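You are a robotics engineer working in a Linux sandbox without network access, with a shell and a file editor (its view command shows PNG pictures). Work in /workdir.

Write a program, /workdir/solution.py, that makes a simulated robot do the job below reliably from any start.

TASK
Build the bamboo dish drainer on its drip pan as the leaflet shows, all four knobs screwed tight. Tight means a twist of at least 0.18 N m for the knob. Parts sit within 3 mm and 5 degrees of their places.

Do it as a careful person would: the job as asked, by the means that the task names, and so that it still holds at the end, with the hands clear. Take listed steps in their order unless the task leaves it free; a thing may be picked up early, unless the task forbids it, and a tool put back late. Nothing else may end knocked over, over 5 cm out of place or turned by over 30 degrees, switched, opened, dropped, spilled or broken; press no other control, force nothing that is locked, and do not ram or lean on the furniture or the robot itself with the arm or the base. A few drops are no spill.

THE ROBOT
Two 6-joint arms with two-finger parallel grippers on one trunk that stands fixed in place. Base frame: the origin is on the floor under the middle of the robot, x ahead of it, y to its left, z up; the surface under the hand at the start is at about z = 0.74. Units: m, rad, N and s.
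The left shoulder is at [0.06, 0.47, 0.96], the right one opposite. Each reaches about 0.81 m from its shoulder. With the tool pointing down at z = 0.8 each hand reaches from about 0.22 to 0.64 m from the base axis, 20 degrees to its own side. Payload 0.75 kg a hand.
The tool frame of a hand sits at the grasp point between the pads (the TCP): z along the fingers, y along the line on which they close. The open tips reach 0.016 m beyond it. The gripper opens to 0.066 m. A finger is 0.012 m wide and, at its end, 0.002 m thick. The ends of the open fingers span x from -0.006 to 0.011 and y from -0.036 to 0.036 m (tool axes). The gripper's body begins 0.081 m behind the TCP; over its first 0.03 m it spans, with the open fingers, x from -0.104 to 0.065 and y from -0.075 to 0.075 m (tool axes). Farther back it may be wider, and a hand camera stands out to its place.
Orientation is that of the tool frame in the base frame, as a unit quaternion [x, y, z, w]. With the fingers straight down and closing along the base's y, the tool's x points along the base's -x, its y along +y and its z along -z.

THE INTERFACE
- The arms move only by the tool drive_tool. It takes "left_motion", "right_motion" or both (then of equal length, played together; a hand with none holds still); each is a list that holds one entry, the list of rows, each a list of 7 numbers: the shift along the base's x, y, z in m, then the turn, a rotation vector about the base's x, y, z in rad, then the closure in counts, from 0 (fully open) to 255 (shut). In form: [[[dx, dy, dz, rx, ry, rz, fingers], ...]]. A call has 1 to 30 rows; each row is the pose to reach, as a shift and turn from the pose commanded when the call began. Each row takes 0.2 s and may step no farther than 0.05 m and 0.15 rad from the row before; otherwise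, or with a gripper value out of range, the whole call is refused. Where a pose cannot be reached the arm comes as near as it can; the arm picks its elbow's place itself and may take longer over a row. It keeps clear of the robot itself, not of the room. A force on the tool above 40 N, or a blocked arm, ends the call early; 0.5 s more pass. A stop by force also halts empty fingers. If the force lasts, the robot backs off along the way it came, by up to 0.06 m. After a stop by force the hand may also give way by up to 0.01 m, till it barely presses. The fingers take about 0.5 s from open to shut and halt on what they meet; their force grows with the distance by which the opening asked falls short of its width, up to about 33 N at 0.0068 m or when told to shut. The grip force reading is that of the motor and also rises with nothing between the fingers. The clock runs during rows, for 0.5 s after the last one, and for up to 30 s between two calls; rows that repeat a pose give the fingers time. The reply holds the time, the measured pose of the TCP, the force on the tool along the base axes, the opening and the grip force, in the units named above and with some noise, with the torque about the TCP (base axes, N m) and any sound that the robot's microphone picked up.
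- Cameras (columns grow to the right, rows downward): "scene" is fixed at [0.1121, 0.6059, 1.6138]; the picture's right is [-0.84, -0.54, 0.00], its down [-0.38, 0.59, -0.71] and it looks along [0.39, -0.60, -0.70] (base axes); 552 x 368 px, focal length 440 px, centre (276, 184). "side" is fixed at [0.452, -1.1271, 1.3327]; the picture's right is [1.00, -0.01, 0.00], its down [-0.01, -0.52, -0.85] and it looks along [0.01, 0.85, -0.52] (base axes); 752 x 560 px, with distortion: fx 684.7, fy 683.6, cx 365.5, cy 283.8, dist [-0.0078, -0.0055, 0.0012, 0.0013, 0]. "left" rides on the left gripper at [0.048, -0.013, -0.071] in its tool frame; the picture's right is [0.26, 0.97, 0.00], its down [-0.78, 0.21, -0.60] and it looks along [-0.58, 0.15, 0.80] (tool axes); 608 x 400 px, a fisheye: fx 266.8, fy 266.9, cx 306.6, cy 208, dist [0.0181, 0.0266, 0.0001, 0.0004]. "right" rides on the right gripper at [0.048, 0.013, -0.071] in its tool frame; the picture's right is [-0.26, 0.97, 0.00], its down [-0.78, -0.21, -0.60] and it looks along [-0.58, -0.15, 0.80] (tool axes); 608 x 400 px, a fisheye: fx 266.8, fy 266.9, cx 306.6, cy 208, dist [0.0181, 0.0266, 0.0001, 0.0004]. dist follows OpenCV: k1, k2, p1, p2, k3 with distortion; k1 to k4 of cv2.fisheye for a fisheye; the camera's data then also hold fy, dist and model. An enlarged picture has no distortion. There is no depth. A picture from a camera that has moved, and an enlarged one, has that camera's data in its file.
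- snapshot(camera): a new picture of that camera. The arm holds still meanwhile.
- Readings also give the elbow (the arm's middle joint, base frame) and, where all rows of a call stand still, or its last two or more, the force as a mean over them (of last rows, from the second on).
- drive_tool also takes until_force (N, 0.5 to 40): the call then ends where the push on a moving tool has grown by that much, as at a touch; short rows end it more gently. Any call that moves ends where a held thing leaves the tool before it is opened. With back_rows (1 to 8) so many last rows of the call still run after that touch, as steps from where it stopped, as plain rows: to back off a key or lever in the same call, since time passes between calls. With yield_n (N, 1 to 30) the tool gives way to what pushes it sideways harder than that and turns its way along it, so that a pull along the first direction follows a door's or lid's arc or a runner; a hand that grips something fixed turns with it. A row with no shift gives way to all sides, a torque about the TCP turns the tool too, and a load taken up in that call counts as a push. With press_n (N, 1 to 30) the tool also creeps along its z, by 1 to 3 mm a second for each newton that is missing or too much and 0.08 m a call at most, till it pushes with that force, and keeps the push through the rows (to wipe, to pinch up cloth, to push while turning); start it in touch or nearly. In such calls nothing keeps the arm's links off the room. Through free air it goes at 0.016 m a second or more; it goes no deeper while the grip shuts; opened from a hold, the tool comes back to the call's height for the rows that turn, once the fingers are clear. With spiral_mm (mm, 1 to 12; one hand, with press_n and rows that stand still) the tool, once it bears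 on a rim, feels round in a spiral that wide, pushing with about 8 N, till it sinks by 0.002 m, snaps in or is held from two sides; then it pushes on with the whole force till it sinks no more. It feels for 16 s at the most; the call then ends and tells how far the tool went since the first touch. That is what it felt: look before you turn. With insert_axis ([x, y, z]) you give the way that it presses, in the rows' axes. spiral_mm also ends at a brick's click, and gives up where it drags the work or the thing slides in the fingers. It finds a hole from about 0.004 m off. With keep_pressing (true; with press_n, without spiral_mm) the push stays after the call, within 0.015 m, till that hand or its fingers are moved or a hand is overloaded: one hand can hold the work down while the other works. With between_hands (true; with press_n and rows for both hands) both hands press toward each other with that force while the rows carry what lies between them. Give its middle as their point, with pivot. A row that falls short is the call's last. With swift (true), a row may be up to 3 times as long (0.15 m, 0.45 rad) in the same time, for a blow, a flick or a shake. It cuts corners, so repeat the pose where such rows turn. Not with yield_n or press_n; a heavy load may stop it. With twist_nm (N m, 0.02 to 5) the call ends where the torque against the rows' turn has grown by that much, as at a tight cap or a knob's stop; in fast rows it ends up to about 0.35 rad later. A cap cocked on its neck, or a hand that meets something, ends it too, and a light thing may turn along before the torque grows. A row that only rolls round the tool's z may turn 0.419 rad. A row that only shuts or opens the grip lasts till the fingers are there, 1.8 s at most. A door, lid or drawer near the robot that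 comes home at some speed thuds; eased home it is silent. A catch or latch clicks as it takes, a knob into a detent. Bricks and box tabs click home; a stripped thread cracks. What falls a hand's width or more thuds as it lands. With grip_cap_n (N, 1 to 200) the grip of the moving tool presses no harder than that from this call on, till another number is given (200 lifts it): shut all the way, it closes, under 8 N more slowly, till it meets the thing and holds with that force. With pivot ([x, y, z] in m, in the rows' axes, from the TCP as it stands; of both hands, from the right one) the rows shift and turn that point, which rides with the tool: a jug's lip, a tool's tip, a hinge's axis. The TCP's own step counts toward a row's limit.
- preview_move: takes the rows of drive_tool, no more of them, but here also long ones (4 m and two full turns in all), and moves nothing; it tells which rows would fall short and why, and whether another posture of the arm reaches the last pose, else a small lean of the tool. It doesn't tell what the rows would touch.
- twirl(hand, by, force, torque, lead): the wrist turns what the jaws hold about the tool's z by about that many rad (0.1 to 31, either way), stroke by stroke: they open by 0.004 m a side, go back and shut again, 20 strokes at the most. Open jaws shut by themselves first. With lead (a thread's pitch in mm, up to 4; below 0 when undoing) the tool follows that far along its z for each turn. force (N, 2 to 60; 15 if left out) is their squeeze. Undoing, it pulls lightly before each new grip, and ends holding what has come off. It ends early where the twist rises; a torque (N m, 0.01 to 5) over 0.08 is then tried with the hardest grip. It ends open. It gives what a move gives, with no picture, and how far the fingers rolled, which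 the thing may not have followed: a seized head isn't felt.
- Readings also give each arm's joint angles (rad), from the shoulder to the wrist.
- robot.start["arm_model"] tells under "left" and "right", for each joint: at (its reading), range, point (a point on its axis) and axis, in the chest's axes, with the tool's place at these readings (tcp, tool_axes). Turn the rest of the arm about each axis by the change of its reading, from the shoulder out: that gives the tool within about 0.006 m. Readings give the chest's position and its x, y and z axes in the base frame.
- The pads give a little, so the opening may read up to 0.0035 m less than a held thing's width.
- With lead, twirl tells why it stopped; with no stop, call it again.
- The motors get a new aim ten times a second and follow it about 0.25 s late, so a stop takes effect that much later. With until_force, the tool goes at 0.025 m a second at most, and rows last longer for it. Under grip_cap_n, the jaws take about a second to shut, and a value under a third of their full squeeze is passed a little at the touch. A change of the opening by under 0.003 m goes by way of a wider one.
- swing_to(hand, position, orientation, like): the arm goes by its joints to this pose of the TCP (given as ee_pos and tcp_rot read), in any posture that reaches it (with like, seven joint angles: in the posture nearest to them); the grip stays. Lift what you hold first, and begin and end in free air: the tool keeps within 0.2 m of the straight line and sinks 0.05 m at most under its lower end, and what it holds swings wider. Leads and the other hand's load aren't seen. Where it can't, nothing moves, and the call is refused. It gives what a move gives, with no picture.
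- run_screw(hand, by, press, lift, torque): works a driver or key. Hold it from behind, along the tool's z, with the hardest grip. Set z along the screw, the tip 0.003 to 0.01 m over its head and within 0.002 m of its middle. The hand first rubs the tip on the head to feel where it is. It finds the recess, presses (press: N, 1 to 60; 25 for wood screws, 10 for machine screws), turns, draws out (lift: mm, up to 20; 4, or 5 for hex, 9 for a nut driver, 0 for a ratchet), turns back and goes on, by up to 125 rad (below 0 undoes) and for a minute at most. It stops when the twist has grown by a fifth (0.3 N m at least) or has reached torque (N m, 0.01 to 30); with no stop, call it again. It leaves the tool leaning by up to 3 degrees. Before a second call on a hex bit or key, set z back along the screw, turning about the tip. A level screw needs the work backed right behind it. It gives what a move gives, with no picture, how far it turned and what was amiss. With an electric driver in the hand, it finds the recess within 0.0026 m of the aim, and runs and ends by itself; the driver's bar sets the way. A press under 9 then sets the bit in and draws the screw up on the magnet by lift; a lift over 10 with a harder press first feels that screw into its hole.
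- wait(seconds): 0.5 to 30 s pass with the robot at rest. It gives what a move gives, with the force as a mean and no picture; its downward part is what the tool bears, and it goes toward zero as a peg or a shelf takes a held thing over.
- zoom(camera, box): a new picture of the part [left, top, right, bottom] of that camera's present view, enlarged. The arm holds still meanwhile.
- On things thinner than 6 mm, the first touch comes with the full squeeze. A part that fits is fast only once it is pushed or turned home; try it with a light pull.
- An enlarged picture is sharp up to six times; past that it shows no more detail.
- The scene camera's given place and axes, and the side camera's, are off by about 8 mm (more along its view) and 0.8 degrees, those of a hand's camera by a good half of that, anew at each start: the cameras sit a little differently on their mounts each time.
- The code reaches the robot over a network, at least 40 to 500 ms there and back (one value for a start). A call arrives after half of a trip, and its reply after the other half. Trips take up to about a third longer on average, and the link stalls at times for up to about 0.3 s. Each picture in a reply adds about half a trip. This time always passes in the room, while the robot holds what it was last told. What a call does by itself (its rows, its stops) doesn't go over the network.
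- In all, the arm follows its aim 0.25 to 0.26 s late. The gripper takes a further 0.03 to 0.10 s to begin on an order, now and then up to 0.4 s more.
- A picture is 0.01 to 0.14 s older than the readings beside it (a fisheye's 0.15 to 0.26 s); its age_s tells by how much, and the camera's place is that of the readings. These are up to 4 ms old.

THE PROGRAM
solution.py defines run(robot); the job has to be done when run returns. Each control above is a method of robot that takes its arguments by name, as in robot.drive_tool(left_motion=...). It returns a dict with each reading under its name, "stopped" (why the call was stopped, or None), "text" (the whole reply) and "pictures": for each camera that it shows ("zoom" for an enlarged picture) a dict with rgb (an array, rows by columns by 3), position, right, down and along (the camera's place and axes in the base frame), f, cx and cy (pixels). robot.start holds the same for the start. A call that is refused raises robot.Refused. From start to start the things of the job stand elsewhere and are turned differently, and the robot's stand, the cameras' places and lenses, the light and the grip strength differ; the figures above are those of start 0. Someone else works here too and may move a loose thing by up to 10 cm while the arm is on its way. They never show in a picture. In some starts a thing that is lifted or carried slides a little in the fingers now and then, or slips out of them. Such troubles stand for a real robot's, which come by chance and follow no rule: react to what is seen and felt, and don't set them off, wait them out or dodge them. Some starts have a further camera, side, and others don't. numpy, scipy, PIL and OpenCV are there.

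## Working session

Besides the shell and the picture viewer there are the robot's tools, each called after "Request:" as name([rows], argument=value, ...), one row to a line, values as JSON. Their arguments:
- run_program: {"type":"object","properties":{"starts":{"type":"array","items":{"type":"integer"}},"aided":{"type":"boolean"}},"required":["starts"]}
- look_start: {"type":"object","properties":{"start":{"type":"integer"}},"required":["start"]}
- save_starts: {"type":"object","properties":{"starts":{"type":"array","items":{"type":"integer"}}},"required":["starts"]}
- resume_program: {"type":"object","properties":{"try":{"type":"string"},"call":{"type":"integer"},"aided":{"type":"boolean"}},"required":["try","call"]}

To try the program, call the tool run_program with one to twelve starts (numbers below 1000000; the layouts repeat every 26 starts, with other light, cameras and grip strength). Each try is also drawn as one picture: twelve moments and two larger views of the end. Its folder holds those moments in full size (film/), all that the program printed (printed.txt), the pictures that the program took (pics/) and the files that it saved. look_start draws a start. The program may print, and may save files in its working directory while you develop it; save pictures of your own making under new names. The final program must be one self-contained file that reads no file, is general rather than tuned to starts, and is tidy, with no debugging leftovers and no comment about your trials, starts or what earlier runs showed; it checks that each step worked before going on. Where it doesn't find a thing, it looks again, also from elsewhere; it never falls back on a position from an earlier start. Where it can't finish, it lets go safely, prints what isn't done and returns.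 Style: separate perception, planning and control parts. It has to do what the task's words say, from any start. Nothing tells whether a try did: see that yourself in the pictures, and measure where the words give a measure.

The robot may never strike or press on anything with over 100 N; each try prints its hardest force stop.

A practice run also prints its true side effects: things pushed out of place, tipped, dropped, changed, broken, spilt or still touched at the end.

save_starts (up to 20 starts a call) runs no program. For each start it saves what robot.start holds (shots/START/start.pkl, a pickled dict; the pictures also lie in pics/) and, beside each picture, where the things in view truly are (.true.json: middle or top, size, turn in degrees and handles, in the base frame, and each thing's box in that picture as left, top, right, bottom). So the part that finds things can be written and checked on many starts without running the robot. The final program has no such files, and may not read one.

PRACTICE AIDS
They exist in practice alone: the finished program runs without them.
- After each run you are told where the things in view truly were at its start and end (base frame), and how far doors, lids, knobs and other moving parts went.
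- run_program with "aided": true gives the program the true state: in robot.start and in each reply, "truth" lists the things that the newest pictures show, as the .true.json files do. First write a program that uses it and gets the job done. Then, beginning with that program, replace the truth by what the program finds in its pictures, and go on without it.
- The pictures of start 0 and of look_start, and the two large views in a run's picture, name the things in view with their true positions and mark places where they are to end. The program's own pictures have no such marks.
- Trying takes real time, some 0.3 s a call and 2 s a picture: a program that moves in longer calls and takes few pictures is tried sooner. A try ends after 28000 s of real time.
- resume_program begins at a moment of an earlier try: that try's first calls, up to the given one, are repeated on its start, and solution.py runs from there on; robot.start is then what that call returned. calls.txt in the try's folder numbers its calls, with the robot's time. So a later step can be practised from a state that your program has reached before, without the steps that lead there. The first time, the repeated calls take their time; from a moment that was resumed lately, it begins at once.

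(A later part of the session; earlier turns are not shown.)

```bash
cd /workdir && sed -n 1,470p src/d_perception.py
```

```text
# ======================================================================================
# Perception: colours
# ======================================================================================

# Colours are (lightness, red - green, green - blue) in a picture scaled so that the table
# has TABLE_RGB. Each material has a few shades, each followed by its spread.
TABLE_RGB = np.array([130.0, 112.0, 94.0])
PALETTE = {
    "table": [(135, 19, 18, 22, 4, 4), (100, 17, 17, 18, 4, 4), (62, 12, 13, 16, 3.5, 4)],
    "bamboo": [(195, 35, 62, 35, 8, 9), (135, 31, 56, 30, 6, 9), (80, 24, 48, 22, 6, 9), (180, 10, 52, 30, 12, 9)],
    "rail": [(120, 42, 26, 24, 6, 7), (88, 44, 36, 20, 7, 8), (48, 30, 28, 14, 6, 7)],
    "knob": [(80, 23, 14, 14, 3.5, 4.5), (50, 24, 17, 14, 3.5, 5), (27, 18, 14, 10, 3.5, 5)],
    "block": [(148, 53, 49, 25, 6, 7), (80, 40, 48, 20, 5, 7)],
    "steel": [(170, 0, -3, 40, 6, 8), (95, 0, 2, 28, 5, 6)],
    "hole": [(24, 18, 11, 14, 5, 5), (55, 27, 18, 14, 5, 6)],
    "robot": [(12, 1, 2, 12, 3, 5), (22, 6, 9, 10, 3, 4)],
}
MATERIALS = list(PALETTE)
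SHADES = np.array([shade for shades in PALETTE.values() for shade in shades], np.float32)
FIRST_SHADES = np.cumsum([0] + [len(shades) for shades in PALETTE.values()])[:-1]
TYPICAL = np.array([(110, 18, 18), (140, 32, 56), (100, 44, 30), (50, 24, 17), (140, 53, 49), (120, 1, 1),
                    (35, 20, 14), (15, 1, 3)], np.float32)
CONTRAST_SCALE = np.array([40, 7, 8], np.float32)
FEATURES = np.array([[0.5, 0.5, 0], [1, -1, 0], [0, 1, -1]])
ROBOT = MATERIALS.index("robot")


def likeness(colours):
    """For a list of colours, how well each material fits, from 0 to 1."""
    weights = SHADES[:, 3:] ** -2
    misfit = (colours ** 2 @ weights.T - 2 * colours @ (SHADES[:, :3] * weights).T
              + (SHADES[:, :3] ** 2 * weights).sum(1))
    return (1 + np.minimum.reduceat(misfit, FIRST_SHADES, axis=1) / 6) ** -4


def sample(image, pixels):
    """Bilinear samples of an image at a two-dimensional array of pixels."""
    return cv2.remap(image, pixels.astype(np.float32), None, cv2.INTER_LINEAR, borderMode=cv2.BORDER_REPLICATE)


def table_colour(views):
    """The commonest bright colour where these views meet the table's plane."""
    colours = []
    for view in views:
        pixels = np.mgrid[6:view.size[0]:16, 6:view.size[1]:16].reshape(2, -1).T
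        camera = view.pose()
        rays = view.rays(pixels, camera)
        points = camera[:3, 3] + rays * (TABLE - camera[2, 3]) / np.minimum(rays[:, 2:], -1e-6)
        pixels = pixels[(abs(points[:, 0] - 0.56) < 0.22) & (abs(points[:, 1]) < 0.6)]
        colours.append(view.rgb[pixels[:, 1], pixels[:, 0]])
    colours = np.vstack(colours)
    keys = np.log(colours + 4) @ FEATURES.T / (0.3, 0.025, 0.03)
    bright = keys[:, 0] > np.percentile(keys[:, 0], 90) - 3.5
    colours, keys = colours[bright], keys[bright]
    seeds = keys[::len(keys) // 200 + 1]
    apart = length(keys - seeds[:, None])
    return np.median(colours[apart[np.exp(-apart ** 2 / 2).sum(1).argmax()] < 2], axis=0)


# ======================================================================================
# Perception: outlines in one picture
# ======================================================================================

class View:
    """An enlarged, hence undistorted, picture from a hand's camera."""

    PLAY = np.r_[[0.0003] * 3, [0.001] * 3]

    def __init__(self, picture, linkage, other):
        self.linkage, self.gap = linkage, linkage.gap
        self.other, self.other_posture = other, (other.joints.copy(), other.gap)
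        left, _, right = np.linalg.svd(np.array([picture["right"], picture["down"], picture["along"]]).T)
        camera = pose(left @ right, picture["position"])
        self.joints = linkage.read_joints(camera @ inverse(CAMERA_MOUNTS[linkage.name]))
        self.focal, self.centre = picture["f"], np.array([picture["cx"], picture["cy"]]) - 0.5
        self.rgb = cv2.GaussianBlur(np.asarray(picture["rgb"], np.float32), (0, 0), 0.7)
        self.size = np.array(self.rgb.shape[1::-1])
        self.colours = None
        self.play = np.zeros(6)

    def balance(self, table_rgb):
        self.colours = cv2.transform(self.rgb, FEATURES * (TABLE_RGB / table_rgb))
        self.rgb = None

    def pose(self):
        return self.linkage.pose(self.joints) @ small_pose(self.play) @ self.linkage.mount()

    def project(self, points, camera):
        """Pixels and depths of points in the base frame."""
        local = transform(inverse(camera), points)
        return self.focal * local[..., :2] / np.maximum(local[..., 2:], 1e-3) + self.centre, local[..., 2]

    def rays(self, pixels, camera):
        return np.c_[(pixels - self.centre) / self.focal, np.ones(len(pixels))] @ camera[:3, :3].T

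    def contains(self, pixels, margin=4):
        return ((pixels > margin) & (pixels < self.size - 1 - margin)).all(-1)

    def robot_solids(self):
        return self.linkage.solids(self.joints, self.gap, True) + self.other.solids(*self.other_posture)


def cast(solids, eye, rays):
    """The depth and the material at which each ray first meets one of the (solid, pose) pairs."""
    depth, material = np.full(len(rays), np.inf), np.zeros(len(rays), int)
    directions = unit(rays)
    for solid, frame in solids:
        towards = transform(frame, solid.middle) - eye
        spare = towards @ towards - solid.radius ** 2
        near = np.flatnonzero(directions @ towards > np.sqrt(spare)) if spare > 0 else np.arange(len(rays))
        if not len(near):
            continue
        normals = solid.planes[:, :3] @ frame[:3, :3].T
        rate = normals @ rays[near].T + 1e-12
        reach = -(normals @ (eye - frame[:3, 3]) + solid.planes[:, 3])[:, None] / rate
        enter = np.where(rate < 0, reach, -np.inf).max(0)
        hit = (enter > 0) & (enter < np.where(rate > 0, reach, np.inf).min(0)) & (enter < depth[near])
        depth[near[hit]], material[near[hit]] = enter[hit], MATERIALS.index(solid.material)
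    return depth, material


def silhouette(solid, eye, spacing):
    """Points on a solid's outline, spacing radians apart as seen from the eye, with outward normals."""
    sides = solid.edge_planes[..., :3] @ eye + solid.edge_planes[..., 3]
    edges = solid.edges[sides[:, 0] * sides[:, 1] < 0]
    first, second = unit(edges[:, 0] - eye), unit(edges[:, 1] - eye)
    spans = length(first - second) / spacing
    ends = np.cumsum(spans)
    marks = np.arange(0.5, spans.sum())
    edge = np.searchsorted(ends, marks)
    share = ((ends[edge] - marks) / spans[edge])[:, None]
    weights = np.stack([share, 1 - share], 1) / length(edges[edge] - eye)[..., None]
    normals = unit(np.cross(first[edge], second[edge]))
    return (edges[edge] * weights).sum(1) / weights.sum(1), -normals * np.sign(normals @ (solid.middle - eye))[:, None]


class Outline:
    """Points where the outlines of parts should show in a view, and the edges found near them."""

    def __init__(self, view, parts, scenery):
        self.view, self.parts = view, parts
        camera = view.pose()
        eye = camera[:3, 3]
        rows = [np.zeros((0, 8))]
        for index, part in enumerate(parts):
            frame = part.pose()
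            pixels, depth = view.project(transform(frame, part.kind.bounds), camera)
            if (depth < 0.02).all() or (pixels.max(0) < 0).any() or (pixels.min(0) > view.size).any():
                continue
            for solid in part.kind.solids:
                spacing = (2.5 if solid.radius < 0.02 else 5.0) / view.focal
                points, normals = silhouette(solid, transform(inverse(frame), eye), spacing)
                tags = np.full((len(points), 2), (index, MATERIALS.index(solid.material)))
                rows.append(np.hstack([points, normals, tags]))
        self.rows = np.vstack(rows)
        self.locate()
        rays = view.rays(self.pixels, camera) * self.depth[:, None]
        grazing = (unit(rays)[:, 2] > -0.3) & (length(rays) > 0.17)
        self.keep((self.depth > 0.02) & view.contains(self.pixels) & ~grazing)
        probes = np.vstack([self.pixels - 1.5 * self.normals, self.pixels + 2.5 * self.normals])
        depths, materials = cast(scenery + view.robot_solids(), eye, view.rays(probes, camera))
        (inner_depth, outer_depth), (inner, outer) = depths.reshape(2, -1), materials.reshape(2, -1)
        self.rows = np.c_[self.rows, outer]
        self.keep((inner == self.inside) & (abs(inner_depth - self.depth) < 0.012)
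                  & (outer != inner) & (outer != ROBOT) & (outer_depth > self.depth - 0.006))
        self.edges = self.strength = self.hidden = self.matched = None

    def keep(self, chosen):
        self.rows = self.rows[chosen]
        self.locate()

    def locate(self):
        """Projects the points by the present estimate; levers tell how a twist moves them across the outline."""
        camera = self.view.pose()
        self.owner, self.inside = self.rows[:, 6].astype(int), self.rows[:, 7].astype(int)
        frames = np.array([part.pose() for part in self.parts]).reshape(-1, 4, 4)[self.owner]
        points = (frames[:, :3, :3] @ self.rows[:, :3, None])[..., 0] + frames[:, :3, 3]
        self.normals = unit((frames[:, :3, :3] @ self.rows[:, 3:6, None])[..., 0] @ camera[:3, :2])
        self.pixels, self.depth = self.view.project(points, camera)
        slope = ((self.pixels - self.view.centre) * self.normals).sum(1)
        gradient = np.c_[self.normals * self.view.focal, -slope] @ camera[:3, :3].T / self.depth[:, None]
        self.levers = np.c_[gradient, np.cross(points, gradient)]
        self.groups = [(self.parts[index], np.flatnonzero(self.owner == index)) for index in np.unique(self.owner)]

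    def search(self, reach):
        """Finds, up to reach pixels across the outline, the three best edges of the right colours."""
        steps = np.arange(-int(reach.max()) - 4, int(reach.max()) + 5.0)
        lines = self.pixels[:, None] + steps[:, None] * self.normals[:, None]
        along = self.normals[:, None, ::-1] * (1.5, -1.5)
        colours = sum(sample(self.view.colours, lines + k * along) for k in (-1, 0, 1)) / 3
        outside = self.rows[:, 8].astype(int)
        contrast = TYPICAL[self.inside] - TYPICAL[outside]
        key = contrast / CONTRAST_SCALE ** 2
        signal = (colours @ (key / (key * contrast).sum(1)[:, None])[..., None])[..., 0]
        slope = signal[:, :-2] - signal[:, 2:]
        before, here, after = slope[:, 2:-4], slope[:, 3:-3], slope[:, 4:-2]
        drop = (signal[:, 1:-7] + signal[:, 2:-6] - signal[:, 6:-2] - signal[:, 7:-1]) / 2
        row, column = np.nonzero((here >= before) & (here > after) & (drop > 0.22) & (here > 0.1)
                                 & (abs(steps[4:-4]) <= reach[:, None]) & self.view.contains(lines[:, 4:-4], 2))
        rivals = np.tile(np.isin(MATERIALS, ("table", "steel", "robot", "bamboo")), (len(row), 1))
        count = np.arange(len(row))
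        rivals[count, outside[row]], rivals[count, self.inside[row]] = True, False
        shares = []
        for first in (1, 6):
            fits = likeness((colours[row, column + first] + colours[row, column + first + 1]) / 2)
            own = fits[count, self.inside[row]]
            shares.append(own / (own + (fits * rivals).max(1) + 1e-4))
        strength = np.zeros(here.shape)
        strength[row, column] = (np.minimum(drop[row, column] / 0.7, 1) * shares[0] * (1 - shares[1])
                                 * (fits.argmax(1) != ROBOT))
        offsets = steps[4:-4] + 0.5 * (before - after) / np.minimum(before - 2 * here + after, -1e-6)
        best = np.argsort(-strength / (1 + (steps[4:-4] / reach[:, None]) ** 2), axis=1)[:, :3]
        self.strength = np.take_along_axis(strength * (strength > 0.2), best, 1)
        self.edges = self.pixels[:, None] + np.take_along_axis(offsets, best, 1)[..., None] * self.normals[:, None]
        beside = colours[:, len(steps) // 2 + np.array([-2, 3])].reshape(-1, 3)
        self.hidden = (likeness(beside).argmax(1) == ROBOT).reshape(-1, 2).any(1)

    def noise(self):
        """The pixels by which an edge may miss a rightly placed outline."""
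        return np.hypot(0.5, 0.00025 * self.view.focal / self.depth)

    def residuals(self, scale):
        """For each point, the way to its likeliest edge in pixels, and a weight that discounts strays."""
        offsets = ((self.edges - self.pixels[:, None]) * self.normals[:, None]).sum(2)
        weights = self.strength / (1 + (offsets / scale[:, None]) ** 2) ** 2
        chosen = np.arange(len(offsets)), weights.argmax(1)
        self.matched = (self.strength[chosen] > 0) & (abs(offsets[chosen]) < 3 * self.noise())
        return offsets[chosen], weights[chosen]

    def telling(self):
        """How much each point counts as evidence. A knob's edge is easily lost in its own shadow on a rail."""
        faint = (self.inside == MATERIALS.index("knob")) & (self.rows[:, 8] == MATERIALS.index("rail"))
        return np.where(faint & ~self.matched, 0.25, 1.0) * ~self.hidden


@dataclass
class Evidence:
    """How many outline points of a part should have shown, and the share that did."""
    points: int = 0
    share: float = 0.0

    @property
    def confirms(self):
        return self.points >= 12 and self.share >= 0.5

    @property
    def refutes(self):
        return self.points >= 12 and self.share < 0.3


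def weigh_evidence(part, outlines):
    """The few points that alone fix a direction, such as a slat's ends, count for more."""
    rows = [np.c_[outline.levers[:, :3], outline.matched, outline.telling()][group]
            for outline in outlines for owner, group in outline.groups if owner is part]
    rows = np.vstack(rows + [np.zeros((0, 5))])
    ways, matched, telling = unit(rows[:, :3]), rows[:, 3], rows[:, 4]
    if not telling.any():
        return Evidence()
    weights = (ways @ np.linalg.inv(ways.T @ ways / len(ways) + 0.1 * np.eye(3)) * ways).sum(1)
    return Evidence(int(telling.sum()), np.average(matched, weights=weights * telling))


def pooled(items):
    points = sum(item.points for item in items)
    return Evidence(points, sum(item.points * item.share for item in items) / max(points, 1))


# ======================================================================================
# Perception: the estimate of the whole scene
# ======================================================================================

class Part:
    """A thing of the kit. It rides on its parent: the pan, the block, a hand, or None for the table."""

    def __init__(self, kind, parent=None, local=None):
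        self.kind, self.parent, self.local = kind, parent, local
        self.slots = self.seat = self.last_pose = None
        self.tight, self.mishaps = False, 0

    def __str__(self):
        return self.kind.name

    def root(self):
        return self.parent.root() if isinstance(self.parent, Part) else self

    @property
    def located(self):
        return self.local is not None and self.root().local is not None

    def pose(self):
        return self.local if self.parent is None else self.parent.pose() @ self.local

    def middle(self):
        return transform(self.pose(), self.kind.middle)

    def twists(self, size):
        result = np.zeros((6, size)) if self.parent is None else self.parent.twists(size)
        result[:, self.slots] = adjoint(self.pose())
        return result


def lying(shift_spread, turn_spread):
    """The spread of a part that lies flat on something level."""
    return np.array([shift_spread, shift_spread, 0.0001, 0.0007, 0.0007, turn_spread])


class Scene:
    """A Kalman filter over the arms' errors and the parts' poses, fed with outlines."""

    def __init__(self, linkages):
        self.linkages = linkages
        self.parts = [Part(kind) for kind in LOOSE_KINDS]
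        self.pan, self.block = self.parts[:2]
        self.parts += [Part(kind, self.block, local) for kind, local in PEGS_IN_BLOCK]
        size = 0
        for thing in self.linkages + self.parts:
            count = 6 if isinstance(thing, Part) else 18
            thing.slots, size = np.arange(size, size + count), size + count
        self.covariance = np.zeros((size, size))
        self.start_afresh()
        self.fixtures, self.table = [], None

    def other(self, linkage):
        return self.linkages[linkage is self.linkages[0]]

    def start_afresh(self):
        """Keeps the estimate, but forgets how well it is known."""
        self.covariance[:] = 0
        for linkage in self.linkages:
            self.covariance[linkage.slots, linkage.slots] = Linkage.SPREAD ** 2
        for part in self.parts:
            if part.parent is self.block:
                self.covariance[part.slots, part.slots] = np.array([3e-4, 3e-4, 2e-4, 0.01, 0.01, 0]) ** 2
            elif part.located:
                self.loosen(part, lying(0.02, 0.1))

    def located(self):
        return [part for part in self.parts if part.located]

    def missing(self):
        return [part for part in self.parts if part.local is None]

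    def lying(self):
        return [part for part in self.located() if part.parent is None]

    def group(self, bearer):
        """A part and what rides on it."""
        return [part for part in self.parts if bearer in (part, part.parent)]

    def is_built_on(self, part):
        """Whether parts of a later step stand on this kind of part or hold it down."""
        return any(each.seat and (each.seat.bearer is part.kind or each.kind is KNOB and part.kind in RAILS)
                   for each in self.parts)

    def solids(self, without=()):
        frames = {part: part.pose() for part in self.located() if part not in without}
        return [(solid, frame) for part, frame in frames.items() for solid in part.kind.solids]

    def save(self):
        return (self.covariance.copy(), [linkage.errors.copy() for linkage in self.linkages],
                [(part.parent, part.local, part.seat) for part in self.parts])

    def restore(self, saved):
        self.covariance = saved[0].copy()
        for linkage, errors in zip(self.linkages, saved[1]):
            linkage.errors = errors.copy()
        for part, state in zip(self.parts, saved[2]):
            part.parent, part.local, part.seat = state

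    def put(self, part, parent, frame, spread, about=None, seat=None):
        """Takes a part to be at this pose in the base frame, give or take the spread."""
        part.parent, part.seat = parent, seat
        part.local = frame if parent is None else inverse(parent.pose()) @ frame
        self.covariance[part.slots, :] = self.covariance[:, part.slots] = 0
        self.loosen(part, spread, about)

    def loosen(self, part, spread, about=None):
        """Allows that a part has moved by the spread: a twist in the frame about, or in base axes."""
        about = shift(part.middle()) if about is None else about
        carry = adjoint(inverse(part.pose()) @ about) * spread
        self.covariance[np.ix_(part.slots, part.slots)] += carry @ carry.T

    def sway(self, angle):
        """Allows that the frames have leant in their sockets, and the rest of the rack with them."""
        together = np.zeros(len(self.covariance))
        for part in self.parts:
            if part.seat:
                twist = np.r_[0, 0, 0, Y] if part.kind is FRAME else np.r_[min(part.local[2, 3], 0.1) * X, 0, 0, 0]
                together[part.slots] = adjoint(inverse(part.local)) @ twist * angle
                self.loosen(part, np.r_[[0.02] * 3, 0.15, 0.3, 0.15] * angle, self.pan.pose() @ shift(part.local[:3, 3]))
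        self.covariance += np.outer(together, together)

    def lose(self, part):
        """Notes that a part, with what rides on it, is now somewhere near its last pose."""
        part.last_pose = part.pose()
        part.parent = part.local = part.seat = None
        part.tight = False

    def unknown_ground(self):
        """Solids that cover where a lost pan or block, and what rides on it, may now be."""
        result = []
        for bearer in (self.pan, self.block):
            if bearer.local is None and bearer.last_pose is not None:
                tops = [transform(part.local, part.kind.bounds)[:, 2].max() for part in self.group(bearer)[1:]]
                radius, top = length(bearer.kind.high) / MM + 100, max(tops + [bearer.kind.high[2]]) / MM
                result.append((Solid(lathe([(radius, 0), (radius, top)]), "table"), bearer.last_pose))
        return result

    def doubt(self, part, points, other=None):
        """The greatest standard deviation of a part's points, relative to another thing or the table."""
        size = len(self.covariance)
        twists = part.twists(size) - (0 if other is None else other.twists(size))
        moves = [adjoint(shift(-point))[:3] @ twists for point in transform(part.pose(), points)]
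        return max(np.sqrt(np.linalg.eigvalsh(move @ self.covariance @ move.T)[-1]) for move in moves)

    def relative_twists(self, outline, play_slots, size):
        """How each part of an outline moves against the camera with each unknown."""
        view = outline.view
        camera = view.linkage.twists(size, view.joints)
        camera[:, play_slots] = adjoint(view.linkage.pose(view.joints))
        camera[:, view.linkage.slots[12:]] = adjoint(view.pose())
        return [part.twists(size) - camera for part, _ in outline.groups]

    def correct(self, step, views, play_slots):
        for linkage in self.linkages:
            linkage.errors = linkage.errors + step[linkage.slots]
        for part in self.located():
            part.local = part.local @ small_pose(step[part.slots])
        for view, slots in zip(views, play_slots):
            view.play = view.play + step[slots]

    def fit(self, views, parts, reaches=(40, 8), offset=None):
        """Fits the estimate to the edges in the views and returns each part's evidence.

        Each round looks for edges as far off as the estimate is in doubt, within its reach in
        pixels. The offset is how far the estimate already lies from the prior's mean.
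        """
        known = len(self.covariance)
        size = known + 6 * len(views)
        play_slots = np.arange(known, size).reshape(-1, 6)
        prior = np.diag(np.r_[np.zeros(known), np.tile(View.PLAY ** 2, len(views))])
        prior[:known, :known] = self.covariance
        total = np.r_[np.zeros(known) if offset is None else offset, np.zeros(size - known)]
        for view in views:
            view.play = np.zeros(6)
        for limit in reaches:
            scenery = self.solids()
            batches = []
            for view, slots in zip(views, play_slots):
                outline = Outline(view, parts, scenery)
                if not outline.groups:
                    continue
                twists = self.relative_twists(outline, slots, size)
                reach = np.zeros(len(outline.rows))
                for (_, group), twist in zip(outline.groups, twists):
                    levers = outline.levers[group]
                    reach[group] = 3 * np.sqrt(abs((levers @ (twist @ prior @ twist.T) * levers).sum(1)))
                reach = np.minimum(reach + 4 * outline.noise() + 1, limit)
                outline.search(reach)
                batches.append((outline, twists, reach))
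            for narrowing in (1.0, 0.6, 0.35, 0.2, 0.1, 0.05) if limit > 8 else (0.5, 0.25, 0.1):
                information, pull = np.zeros((size, size)), np.zeros(size)
                for outline, twists, reach in batches:
                    noise = outline.noise()
                    offsets, weights = outline.residuals(np.maximum(narrowing * reach, 2 * noise))
                    blocks = []
                    for (_, group), twist in zip(outline.groups, twists):
                        levers = outline.levers[group]
                        weighted = levers.T * weights[group] / noise[group] ** 2 / (1 + len(group) / 40)
                        blocks.append(weighted @ levers @ twist)
```

```bash
cd /workdir && cat src/f_grasps.py
```

```text
# ======================================================================================
# Planning: grasps
# ======================================================================================

OPENING = 0.012
APPROACH = 0.045


def grasps_at(point, facing, depth, width, tilts, cost=0.0):
    """(tool pose, width, cost) of grasps about a point, given in millimetres.

    Untilted, they come down the z axis of facing and close along its y axis; the tips reach depth below the point.
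    """
    result = []
    for tilt, flip in itertools.product(np.radians(tilts), (0, np.pi)):
        beyond = np.clip((depth - 4.5 * abs(np.sin(tilt))) / max(np.cos(tilt), 0.1), 0, depth) * MM
        tool = (shift(np.array(point) * MM) @ facing @ turn(Y, np.pi + tilt) @ turn(Z, flip)
                @ shift([-FINGER_MIDDLE * bool(tilt), 0, beyond - FINGER_TIP]))
        result.append((tool, width * MM, cost + tilt ** 2))
    return result


class Grasps:
    """Ways to hold a part: for each, the tool's poses in the part's frame, one for each of the part's spins."""

    def __init__(self, spins, grasps):
        tools, self.widths, self.costs = map(np.array, zip(*grasps))
        self.tools = spins @ tools[:, None]

    @cached_property
    def balls(self):
        return np.concatenate([transform(tools, hand_balls(width + OPENING)[0])
                               for tools, width in zip(self.tools, self.widths)])

    @cached_property
    def mutual_room(self):
        return self.leave_room(self)

    def leave_room(self, others):
        """Which of these grasps leave room for which of the others, by a second hand."""
        radii = hand_balls(0)[1]
        free = np.ones((len(self.balls), len(others.balls)), bool)
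        for a, b in itertools.product(range(len(radii)), repeat=2):
            free &= cdist(self.balls[:, a], others.balls[:, b]) > 1.3 * (radii[a] + radii[b])
        return free


def bar_grasps(width, height):
    result = []
    for x, quarter in itertools.product(range(0, 91, 30), range(4)):
        across, down = (height, width) if quarter % 2 else (width, height)
        result += grasps_at((x, 0, height / 2), turn(X, quarter * np.pi / 2), down / 2 - 2.5, across,
                            range(-36, 37, 12), (x / 80) ** 2)
    return result


def frame_grasps():
    result = []
    for roll in (-12, 0, 12):
        result += grasps_at((SOCKET_Y, 0, 70), turn(Z, np.radians(90 + roll)), 8 - abs(roll) / 6, 20,
                            (-60, -52, -45, 45, 52, 60), abs(roll) / 12)
    for x, side in itertools.product((15, 45), (-1, 1)):
        result += grasps_at((x, 0, 41.9), turn(X, side * np.pi / 2), 7, 20.8, range(-36, 37, 12), x / 100)
    return result


def peg_grasps(height):
    return (grasps_at((0, 0, height - 22), np.eye(4), 8, 13, (0, 15, 30))
            + grasps_at((0, 0, height - 22), np.eye(4), 4.6, 13, (45, 55, 65, 90))
            + grasps_at((0, 0, 22), np.eye(4), 4.6, 13, (90, 120), 0.5))


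def knob_grasps():
    return (grasps_at((0, 0, 8), np.eye(4), 5, 27.8, (0, 18, 36, 45))
            + grasps_at((0, 0, 7), turn(X, np.pi), 5, 27.8, (0, 18, 36, 45)))


GRASPS = {kind: Grasps(kind.spins, grasps) for kind, grasps in (
    (FRAME, frame_grasps()), (SLAT, bar_grasps(12, 16)), (LONG_RAIL, bar_grasps(22, 14)),
    (SHORT_RAIL, bar_grasps(22, 14)), (KNOB, knob_grasps()), (LONG_PEG, peg_grasps(113)), (SHORT_PEG, peg_grasps(78)))}


def hand_is_clear(relief, tools, width, allowance=0.0):
    points = hand_cloud(width + OPENING)
    wide = (points[:, 2] < -0.06).astype(int)
    return np.concatenate([relief.clearance(transform(some, points), wide)
                           for some in np.array_split(tools, len(tools) // 500 + 1)]) > -allowance


def strain(linkage, tools, allowance=0.0):
    """A cost for working at these tool poses, which grows near the joints' limits and is infinite out of reach."""
    costs = np.full(tools.shape[:-2], np.inf)
    near = length(tools[..., :3, 3] - WRIST_TO_TOOL * tools[..., :3, 2] - linkage.shoulder) < 0.61
    near &= tools[..., 2, 2] < 0.1
    slack = np.minimum(linkage.slack(tools[near]), linkage.slack(shift(APPROACH * Z) @ tools[near]))
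    costs[near] = np.where(slack > -allowance, 0.6 * np.exp(-np.maximum(slack, 0) / 0.12), np.inf)
    return costs


def grasp_costs(linkage, relief, frames, grasps, lenient=False):
    """The cost of each grasp and spin on a part in each of the poses, infinite where it can't be made."""
    tools = frames[:, None, None] @ grasps.tools
    costs = strain(linkage, tools, 0.045 * lenient)
    for width in np.unique(grasps.widths):
        chosen = np.isfinite(costs) & (grasps.widths == width)[:, None]
        costs[chosen] += np.where(hand_is_clear(relief, tools[chosen], width, 0.0025 * lenient), 0, np.inf)
    return costs + grasps.costs[:, None] / 2


def unfit_to_seat(kind, grasps):
    """A knob can only be screwed on by a hand that holds it along its axis."""
    tools = grasps.tools[:, 0]
    askew = (tools[:, 2, 2] > -0.995) | (length(tools[:, :2, 3] + 0.01 * tools[:, :2, 2]) > 0.003)
    return np.where(askew & (kind is KNOB), np.inf, 0)[:, None]


def least(costs, mishaps=0):
    """The least of an array of costs, and its index. Mishaps add some chance, so that a bad choice isn't repeated."""
    costs = costs + np.random.default_rng(mishaps).uniform(0.2, 0.6, costs.shape) * min(mishaps, 4)
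    return (costs.min(), np.unravel_index(costs.argmin(), costs.shape)) if costs.size else (np.inf, None)


# ======================================================================================
# Planning: how a part gets to its goal
# ======================================================================================

REGRASP_COST, HANDOVER_COST, SLIDE_COST, CLEARING_COST = 2.0, 2.0, 2.5, 1.0


@dataclass
class Hold:
    """A hand's grasp: the tool's pose in the part's frame, and the width between the fingers."""
    linkage: Linkage
    tool: np.ndarray
    width: float


@dataclass
class Leg:
    """Where a held part is carried next: to one of the goals, to the other hand's hold, or else onto the table."""
    cost: float
    frame: np.ndarray = None
    goal: int = None
    taker: Hold = None


def on_table(scene, points, margin):
    low, high = scene.table
    return ((points[..., :2] > low + margin) & (points[..., :2] < high - (0, margin))).all((-1, -2))


def table_spots(scene, relief, kind, count=160):
    """Poses in which a part can be put aside."""
    x, y, yaw = np.random.default_rng(0).uniform((*scene.table[0], 0), (*scene.table[1], 2 * np.pi), (6000, 3)).T
    frames = flat_pose(x, y, yaw) @ kind.rests[0]
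    frames = frames[on_table(scene, transform(frames, kind.bounds), 0.035)]
    points = transform(frames, kind.cloud[::2]) * (1, 1, 0) + (TABLE + 0.007) * Z
    return frames[relief.clearance(points, 1) > 0][:count]


def rail_spots(scene, kind):
    """Poses in which a knob can wait on a fitted rail for the other hand."""
    rails = [part for part in scene.parts if part.seat and part.kind in RAILS and kind is KNOB]
    return np.reshape([scene.pan.pose() @ shift([x * MM, rail.local[1, 3], DECK * MM])
                       for rail in rails for x in range(-70, 71, 10)], (-1, 4, 4))


def meeting_poses(scene, kind):
    """Poses above the table, midway between the arms, in which a part can change hands."""
    cube = pose(Rotation.create_group("O").as_matrix())
    turns = np.concatenate([turn(axis, np.pi / 4) @ cube for axis in (0 * X, X, Y, Z)]) @ shift(-kind.middle)
    x = max(scene.table[0, 0] + 0.09, 0.38)
    return np.concatenate([shift([x, 0, TABLE + height]) @ turns for height in (0.17, 0.28)])


class Router:
    """Finds the cheapest way of a part to one of its goal poses: in one grasp, or regrasped on the table or in the air."""

    def __init__(self, scene, part, goals, fees, seating):
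        self.scene, self.part, self.goals, self.seating = scene, part, goals, seating
        self.fees = np.reshape(fees, (-1, 1, 1))
        self.grasps = GRASPS[part.kind]
        self.relief = Relief(scene.solids([part]) + scene.fixtures)
        self.to_go = {linkage: self.goal_costs(linkage, self.grasps).min((0, 2), initial=np.inf)
                      for linkage in scene.linkages}
        self.spots = self.meetings = self.from_spots = self.from_meetings = None

    def goal_costs(self, linkage, grasps, lenient=False):
        costs = grasp_costs(linkage, self.relief, self.goals, grasps, lenient) + self.fees
        return costs + unfit_to_seat(self.part.kind, grasps) if self.seating else costs

    def allow_regrasps(self):
        hands, kind = self.scene.linkages, self.part.kind
        self.spots = np.concatenate([table_spots(self.scene, self.relief, kind), rail_spots(self.scene, kind)])
        self.meetings = meeting_poses(self.scene, kind)
        at_spots, at_meetings = ({hand: grasp_costs(hand, self.relief, frames, self.grasps) for hand in hands}
                                 for frames in (self.spots, self.meetings))
        for _ in range(3):
            self.from_spots = REGRASP_COST + length((self.spots[:, :3, 3] - self.part.middle()) * (0.7, 0.7, 3)) + np.min(
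                [(at_spots[hand].min(2) + self.to_go[hand]).min(1) for hand in hands], 0)
            self.from_meetings = {hand: at_meetings[hand] + self.to_go[hand][:, None] + HANDOVER_COST
                                  + self.meetings[:, 2, 3, None, None] - TABLE for hand in hands}
            for hand in hands:
                by_table = (at_spots[hand].min(2) + self.from_spots[:, None]).min(0, initial=np.inf)
                by_air = (at_meetings[hand] + self.takeovers(hand, self.grasps, self.grasps.mutual_room)).min((0, 2))
                self.to_go[hand] = np.min([self.to_go[hand], by_table, by_air], 0)

    def takeovers(self, giver, grasps, room):
        """For each meeting and grasp of the giver, the least cost from there on for the other hand."""
        onward = self.from_meetings[self.scene.other(giver)].reshape(len(self.meetings), -1)
        costs = [np.where(room[:, np.isfinite(row)], row[np.isfinite(row)], np.inf).min(1, initial=np.inf)
                 for row in onward]
        return np.reshape(costs, (-1, *grasps.tools.shape[:2]))

    def pick(self, lenient):
        """The cost of the whole way, and the hold with which it begins."""
        best = np.inf, None
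        for linkage in self.scene.linkages:
            costs = grasp_costs(linkage, self.relief, self.part.pose()[None], self.grasps, lenient)[0]
            cost, index = least(costs + self.to_go[linkage][:, None], self.part.mishaps)
            if cost < best[0]:
                best = cost, Hold(linkage, self.grasps.tools[index], self.grasps.widths[index[0]])
        return best

    def leg(self):
        """The next leg for the part as it now sits in the hand."""
        hand, spins, mishaps = self.part.parent, self.part.kind.spins, self.part.mishaps
        held = Grasps(spins, [(inverse(self.part.local), hand.gap + 0.0015, 0)])
        cost, index = least(self.goal_costs(hand, held, True), mishaps)
        if np.isfinite(cost):
            return Leg(cost, self.goals[index[0]] @ spins[index[2]], goal=index[0])
        if self.spots is None:
            self.allow_regrasps()
        best = Leg(np.inf)
        at_spots, at_meetings = (grasp_costs(hand, self.relief, frames, held, True) for frames in (self.spots, self.meetings))
        cost, index = least(at_spots + self.from_spots[:, None, None], mishaps)
        if cost < best.cost:
            best = Leg(cost, self.spots[index[0]] @ spins[index[2]])
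        room, taker = held.leave_room(self.grasps), self.scene.other(hand)
        cost, index = least(at_meetings + self.takeovers(hand, held, room), mishaps)
        if cost < best.cost:
            onward = self.from_meetings[taker][index[0]]
            _, grasp = least(np.where(room[index[2]].reshape(onward.shape), onward, np.inf))
            hold = Hold(taker, inverse(spins[index[2]]) @ self.grasps.tools[grasp], self.grasps.widths[grasp[0]])
            best = Leg(cost, self.meetings[index[0]] @ spins[index[2]], taker=hold)
        return best


@dataclass
class Fitting:
    """A part on its way into a seat; local is its ideal pose on the pan."""
    scene: Scene
    part: Part
    seat: Seat
    local: np.ndarray

    @classmethod
    def of_seated(cls, scene, part):
        ideals = part.seat.local @ part.kind.spins
        return cls(scene, part, part.seat, max(ideals, key=lambda ideal: np.trace(inverse(ideal) @ part.local)))

    def goal(self):
        """Where the part must go to mate with the bearing parts as they truly stand."""
        keys = transform(self.local, self.seat.keys) + self.seat.entry * Z
        bearers = [part for part in self.scene.parts if part.seat and part.kind is self.seat.bearer]
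        mates = keys.copy()
        for mate in mates if bearers else ():
            bearer = min(bearers, key=lambda part: length(part.local[:2, 3] - mate[:2]))
            moved = bearer.local @ inverse(Fitting.of_seated(self.scene, bearer).local)
            mate[:2] = transform(moved, mate)[:2]
        yaw = np.cross(unit(keys[-1] - keys[0]), unit(mates[-1] - mates[0]))[2]
        return self.scene.pan.pose() @ displaced(self.local, np.r_[(mates - keys).mean(0), yaw * Z])

    def tool(self, height):
        return shift(height * Z) @ self.goal() @ inverse(self.part.local)

    def mates(self):
        return transform(self.goal(), self.seat.keys) + self.seat.entry * Z

    def offsets(self):
        return transform(self.part.pose(), self.seat.keys) - transform(self.goal(), self.seat.keys)

    def is_feasible(self):
        linkage, tool = self.part.parent, self.tool(self.depth())[None]
        relief = Relief(self.scene.solids([self.part]))
        return np.isfinite(strain(linkage, tool, 0.1)[0]) and hand_is_clear(relief, tool, linkage.gap, 0.004)[0]

    def depth(self):
        """How high above its place the part is due to rest: a knob goes no farther than its thread until it is turned."""
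        return THREAD * MM * (self.part.kind is KNOB and not self.part.tight)

    def has_entered(self):
        heights = self.offsets()[:, 2] - self.depth()
        return heights.min() < 0.0025 and heights.max() < max(self.seat.entry - self.depth(), 0.005) / 2

    def is_home(self):
        offsets = self.offsets()
        return (abs(offsets[:, 2] - self.depth() / 2).max() < 0.0022 + self.depth() / 2
                and length(offsets[:, :2]).max() < 0.004 and length(self.part.pose()[:2, 2]) < 0.15)

    def area(self):
        """Points that span what a picture of the fitting should show."""
        around = np.array(box((-0.03, 0.03), (-0.03, 0.03), (-0.04, 0)))
        return np.vstack([transform(self.part.pose(), self.part.kind.bounds), *(mate + around for mate in self.mates())])


def screwing_tool(fitting, linkage):
    """The upright tool over a knob's stud, its tips just clear of the rail and its wrist wound right back."""
    joints = linkage.solve(pose(rotation(np.pi * Y), fitting.goal()[:3, 3] + (FINGER_TIP + 0.0045) * Z))
    return linkage.pose(np.r_[joints[:5], JOINT_LOW[5]])


def screwing_hand(scene, knob):
    """The hand that best reaches a knob on its stud, or None."""
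    costs = [strain(linkage, pose(rotation(np.pi * Y), knob.middle() + 0.012 * Z) @ KNOB.spins, 0.1).min()
             for linkage in scene.linkages]
    return scene.linkages[np.argmin(costs)] if np.isfinite(min(costs)) else None


def seating_router(scene, part, seats):
    """Goals of the wrong kind cost infinitely much."""
    goals = scene.pan.pose() @ np.array([seat.local for seat in seats])
    return Router(scene, part, goals, [0 if seat.kind is part.kind else np.inf for seat in seats], True)


def clearing_router(scene, part, sweep):
    """Routes a part out of the pan's way to where it is easily picked up, and if it can out of the pan's later way."""
    tray = Solid(box((-165, 165), (-135, 135), (0, 2)), "steel")
    relief = Relief(scene.solids([part]) + scene.fixtures + [(tray, frame) for frame in sweep])
    goals, grasps = table_spots(scene, relief, part.kind, 300), GRASPS[part.kind]
    awkward = np.minimum(unfit_to_seat(part.kind, grasps), REGRASP_COST)
    fetching = np.min([grasp_costs(hand, relief, goals, grasps) + awkward for hand in scene.linkages], (0, 2, 3))
    points = transform(goals, part.kind.cloud[::4])
    in_strip = ((points[..., 0] < scene.table[0, 0] + 0.27) & (abs(points[..., 1]) < 0.25)).any(1)
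    sides = [np.sign(each.middle()[1]) for each in scene.located() if each.kind is part.kind is KNOB and each is not part]
    crowded = np.sign(goals[:, 1, 3]) * sum(sides) > 0
    return Router(scene, part, goals, fetching + in_strip + crowded + length(goals[:, :3, 3] - part.middle()), False)


def best_pick(routers):
    """Of several parts' routers the one with the cheapest way, with its first hold; None where there is no way."""
    for regrasping, lenient in ((False, False), (True, False), (False, True)):
        ranked = []
        for router in routers:
            if regrasping:
                router.allow_regrasps()
            ranked.append((*router.pick(lenient), router))
            if regrasping and ranked[-1][0] < 2 * HANDOVER_COST:
                break
        cost, hold, router = min(ranked, key=lambda item: item[0], default=(np.inf, None, None))
        if np.isfinite(cost):
            return router, hold
    return None


# ======================================================================================
# Planning: where the pan should stand
# ======================================================================================

# How far from its shoulder a hand reaches pointing straight down, and how far out the table's friction acts on the pan.
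UPRIGHT_REACH, FRICTION_RADIUS = 0.578, 0.125


@dataclass
class Slide:
    """A move of the pan over the table: the hold on it, and its poses on the way."""
    hold: Hold
    sweep: np.ndarray

    def blockers(self, scene):
        return [part for part, blocks in obstructions(scene, self.sweep).items() if blocks]


def pan_grasps(scene):
    """Ways to hold the pan: by its rim, by a socket or by a rail."""
    grasps, tilts = [], range(-48, 49, 12)
    for side in (-1, 1):
        for x in range(-75, 76, 25):
            grasps += grasps_at((x, side * 107.5, 10), np.eye(4), 4, 4, tilts)
        for y in range(-50, 51, 25):
            grasps += grasps_at((side * 137.5, y, 10), turn(Z, np.pi / 2), 4, 4, tilts)
    for x, y, facing in itertools.product(ENDS, SIDES, KNOB.spins):
        grasps += grasps_at((x, y, 21), facing, 6, 30, (0, 20, 36), 0.3)
    for rail, x in itertools.product(scene.parts, range(-80, 81, 40)):
        if rail.seat and rail.kind in RAILS:
            grasps += grasps_at((x, rail.local[1, 3] / MM, DECK - 7), np.eye(4), 7, 22, tilts)
    return Grasps(np.eye(4)[None], grasps)


def clear_on_pan(scene, local, grasps):
    """The tool's poses in the pan's frame for the grasps on a part there, and which of them have room."""
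    relief = Relief([(solid, part.pose()) for part in scene.group(scene.pan) for solid in part.kind.solids][5:])
    tools = local @ grasps.tools
    return tools, np.array([hand_is_clear(relief, scene.pan.pose() @ spins, width)
                            for spins, width in zip(tools, grasps.widths)])


def work_costs(scene, stations, seats, parts):
    """Roughly what it costs to fill each of the seats with the pan at each of the stations."""
    result = np.full((len(seats), len(stations)), np.inf)
    for linkage, kind in itertools.product(scene.linkages, {seat.kind for seat in seats}):
        grasps = GRASPS[kind]
        fetching = np.full(len(grasps.costs), HANDOVER_COST + 0.8)
        for part in (part for part in parts if part.kind is kind):
            relief = Relief(scene.solids([part]))
            fetching = np.minimum(fetching, grasp_costs(linkage, relief, part.pose()[None], grasps)[0].min(1))
        base = (fetching + grasps.costs / 2)[:, None] + unfit_to_seat(kind, grasps) + np.zeros(len(kind.spins))
        for row, seat in zip(result, seats):
            if seat.kind is kind:
                tools, clear = clear_on_pan(scene, seat.local, grasps)
                clear &= np.isfinite(base) & (tools[..., 2, 2] < -0.3)
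                costs = strain(linkage, stations[:, None] @ tools[clear], -0.04) + base[clear]
                np.minimum(row, costs.min(1, initial=np.inf), out=row)
    return result


def touches_pan(frames, part, margin):
    """For a stack of the pan's poses, whether it comes within the margin of the part."""
    points = transform(inverse(frames), transform(part.pose(), part.kind.cloud[::3]))
    return (abs(points[..., :2]) < PAN.high[:2] + margin).all(-1).any(-1)


def strays(scene):
    """Loose parts that lie on or against the pan, or on other parts."""
    return [part for part in scene.parts if part.kind in GRASPS and part.parent in (None, scene.pan) and not part.seat
            and (elevation(part.kind, part.pose()) > 0.005 or touches_pan(scene.pan.pose(), part, 0))]


def obstructions(scene, sweeps):
    """For each part that lies on the table, whether it is in the way of the pan's sweeps."""
    return {part: touches_pan(sweeps[..., 1:, :, :], part, 0.006).any(-1) | touches_pan(sweeps[..., -1, :, :], part, 0.015)
            for part in scene.located() if part.parent is None and part.kind in GRASPS}


def knob_costs(scene, stations):
    """A cost for each knob still to be tightened that an upright hand can't reach at a station, or only just."""
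    done = [part.seat for part in scene.parts if part.tight]
    studs = np.reshape([seat.local[:3, 3] for step in LEAFLET for seat in step if seat.kind is KNOB and seat not in done], (-1, 3))
    far = np.min([length(transform(stations, studs)[..., :2] - hand.base()[:2, 3]) for hand in scene.linkages], 0)
    return np.interp(far - UPRIGHT_REACH, (-0.02, -0.01, -0.003, 0, 0.1), (0, 0.3, 1.2, 10, 15)).sum(1)


def plan_slide(scene, seats, parts, home_yaw, forced):
    """The slide that best serves the seats and the knobs, or None where the pan had better stay or can't be moved."""
    here = scene.pan.pose()
    start = np.array([*here[:2, 3], home_yaw + wrap(heading(here) - home_yaw)])
    stations = []
    for yaw in home_yaw + np.radians(range(-15, 16, 3)):
        nearest = scene.table[0, 0] - 0.003 - transform(turn(Z, yaw), PAN.corners)[:, 0].min()
        stations += itertools.product(nearest + np.array([0, 0.03, 0.08]), np.arange(-0.21, 0.22, 0.015), [yaw])
    stations = np.array([start] + stations)
    sweeps = flat_pose(*np.linspace(start, stations, 9).T)
    ways = length((stations - start) * (1, 1, FRICTION_RADIUS))
    usable = ~touches_pan(sweeps[:, 2:], scene.block, 0.015).any(1) & (ways > 0.012)
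    usable[0] = True
    sweeps, moves, ways = sweeps[usable], stations[usable] - start, ways[usable]

    grasps = pan_grasps(scene)
    tools, clear = clear_on_pan(scene, np.eye(4), grasps)
    tools, widths, fees = tools[clear], grasps.widths[clear[:, 0]], grasps.costs[clear[:, 0]]
    x, y = ((here @ tools)[:, :2, 3] - start[:2]).T
    swivel = abs(moves @ np.array([y, -x, np.full(len(x), FRICTION_RADIUS ** 2)])) / FRICTION_RADIUS ** 2
    holding = np.stack([strain(linkage, sweeps[:, ::8, None] @ tools).max(1) + fees + 3 * swivel
                        for linkage in scene.linkages], 1)
    moving = SLIDE_COST + CLEARING_COST * sum(obstructions(scene, sweeps).values()) + 2 * ways
    work = work_costs(scene, sweeps[:, -1], seats, parts)
    staying = knob_costs(scene, sweeps[:, -1]) + np.minimum(work, SLIDE_COST + HANDOVER_COST).sum(0)
    staying += (sweeps[:, -1, 1, 3] / 0.09) ** 2
    moving[~np.isfinite(work).any(0) | (ways == 0)] = np.inf
    relief = Relief(scene.solids(scene.group(scene.pan) + [part for part in scene.lying() if part.kind in GRASPS]))
    for _ in range(300):
        cost, (station, hand, grasp) = least(holding + (moving + staying)[:, None, None], scene.pan.mishaps)
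        if cost >= (np.inf if forced else staying[0]):
            break
        if hand_is_clear(relief, sweeps[station] @ tools[grasp], widths[grasp]).all():
            return Slide(Hold(scene.linkages[hand], tools[grasp], widths[grasp]), sweeps[station])
        holding[..., grasp] = np.inf
    return None
```

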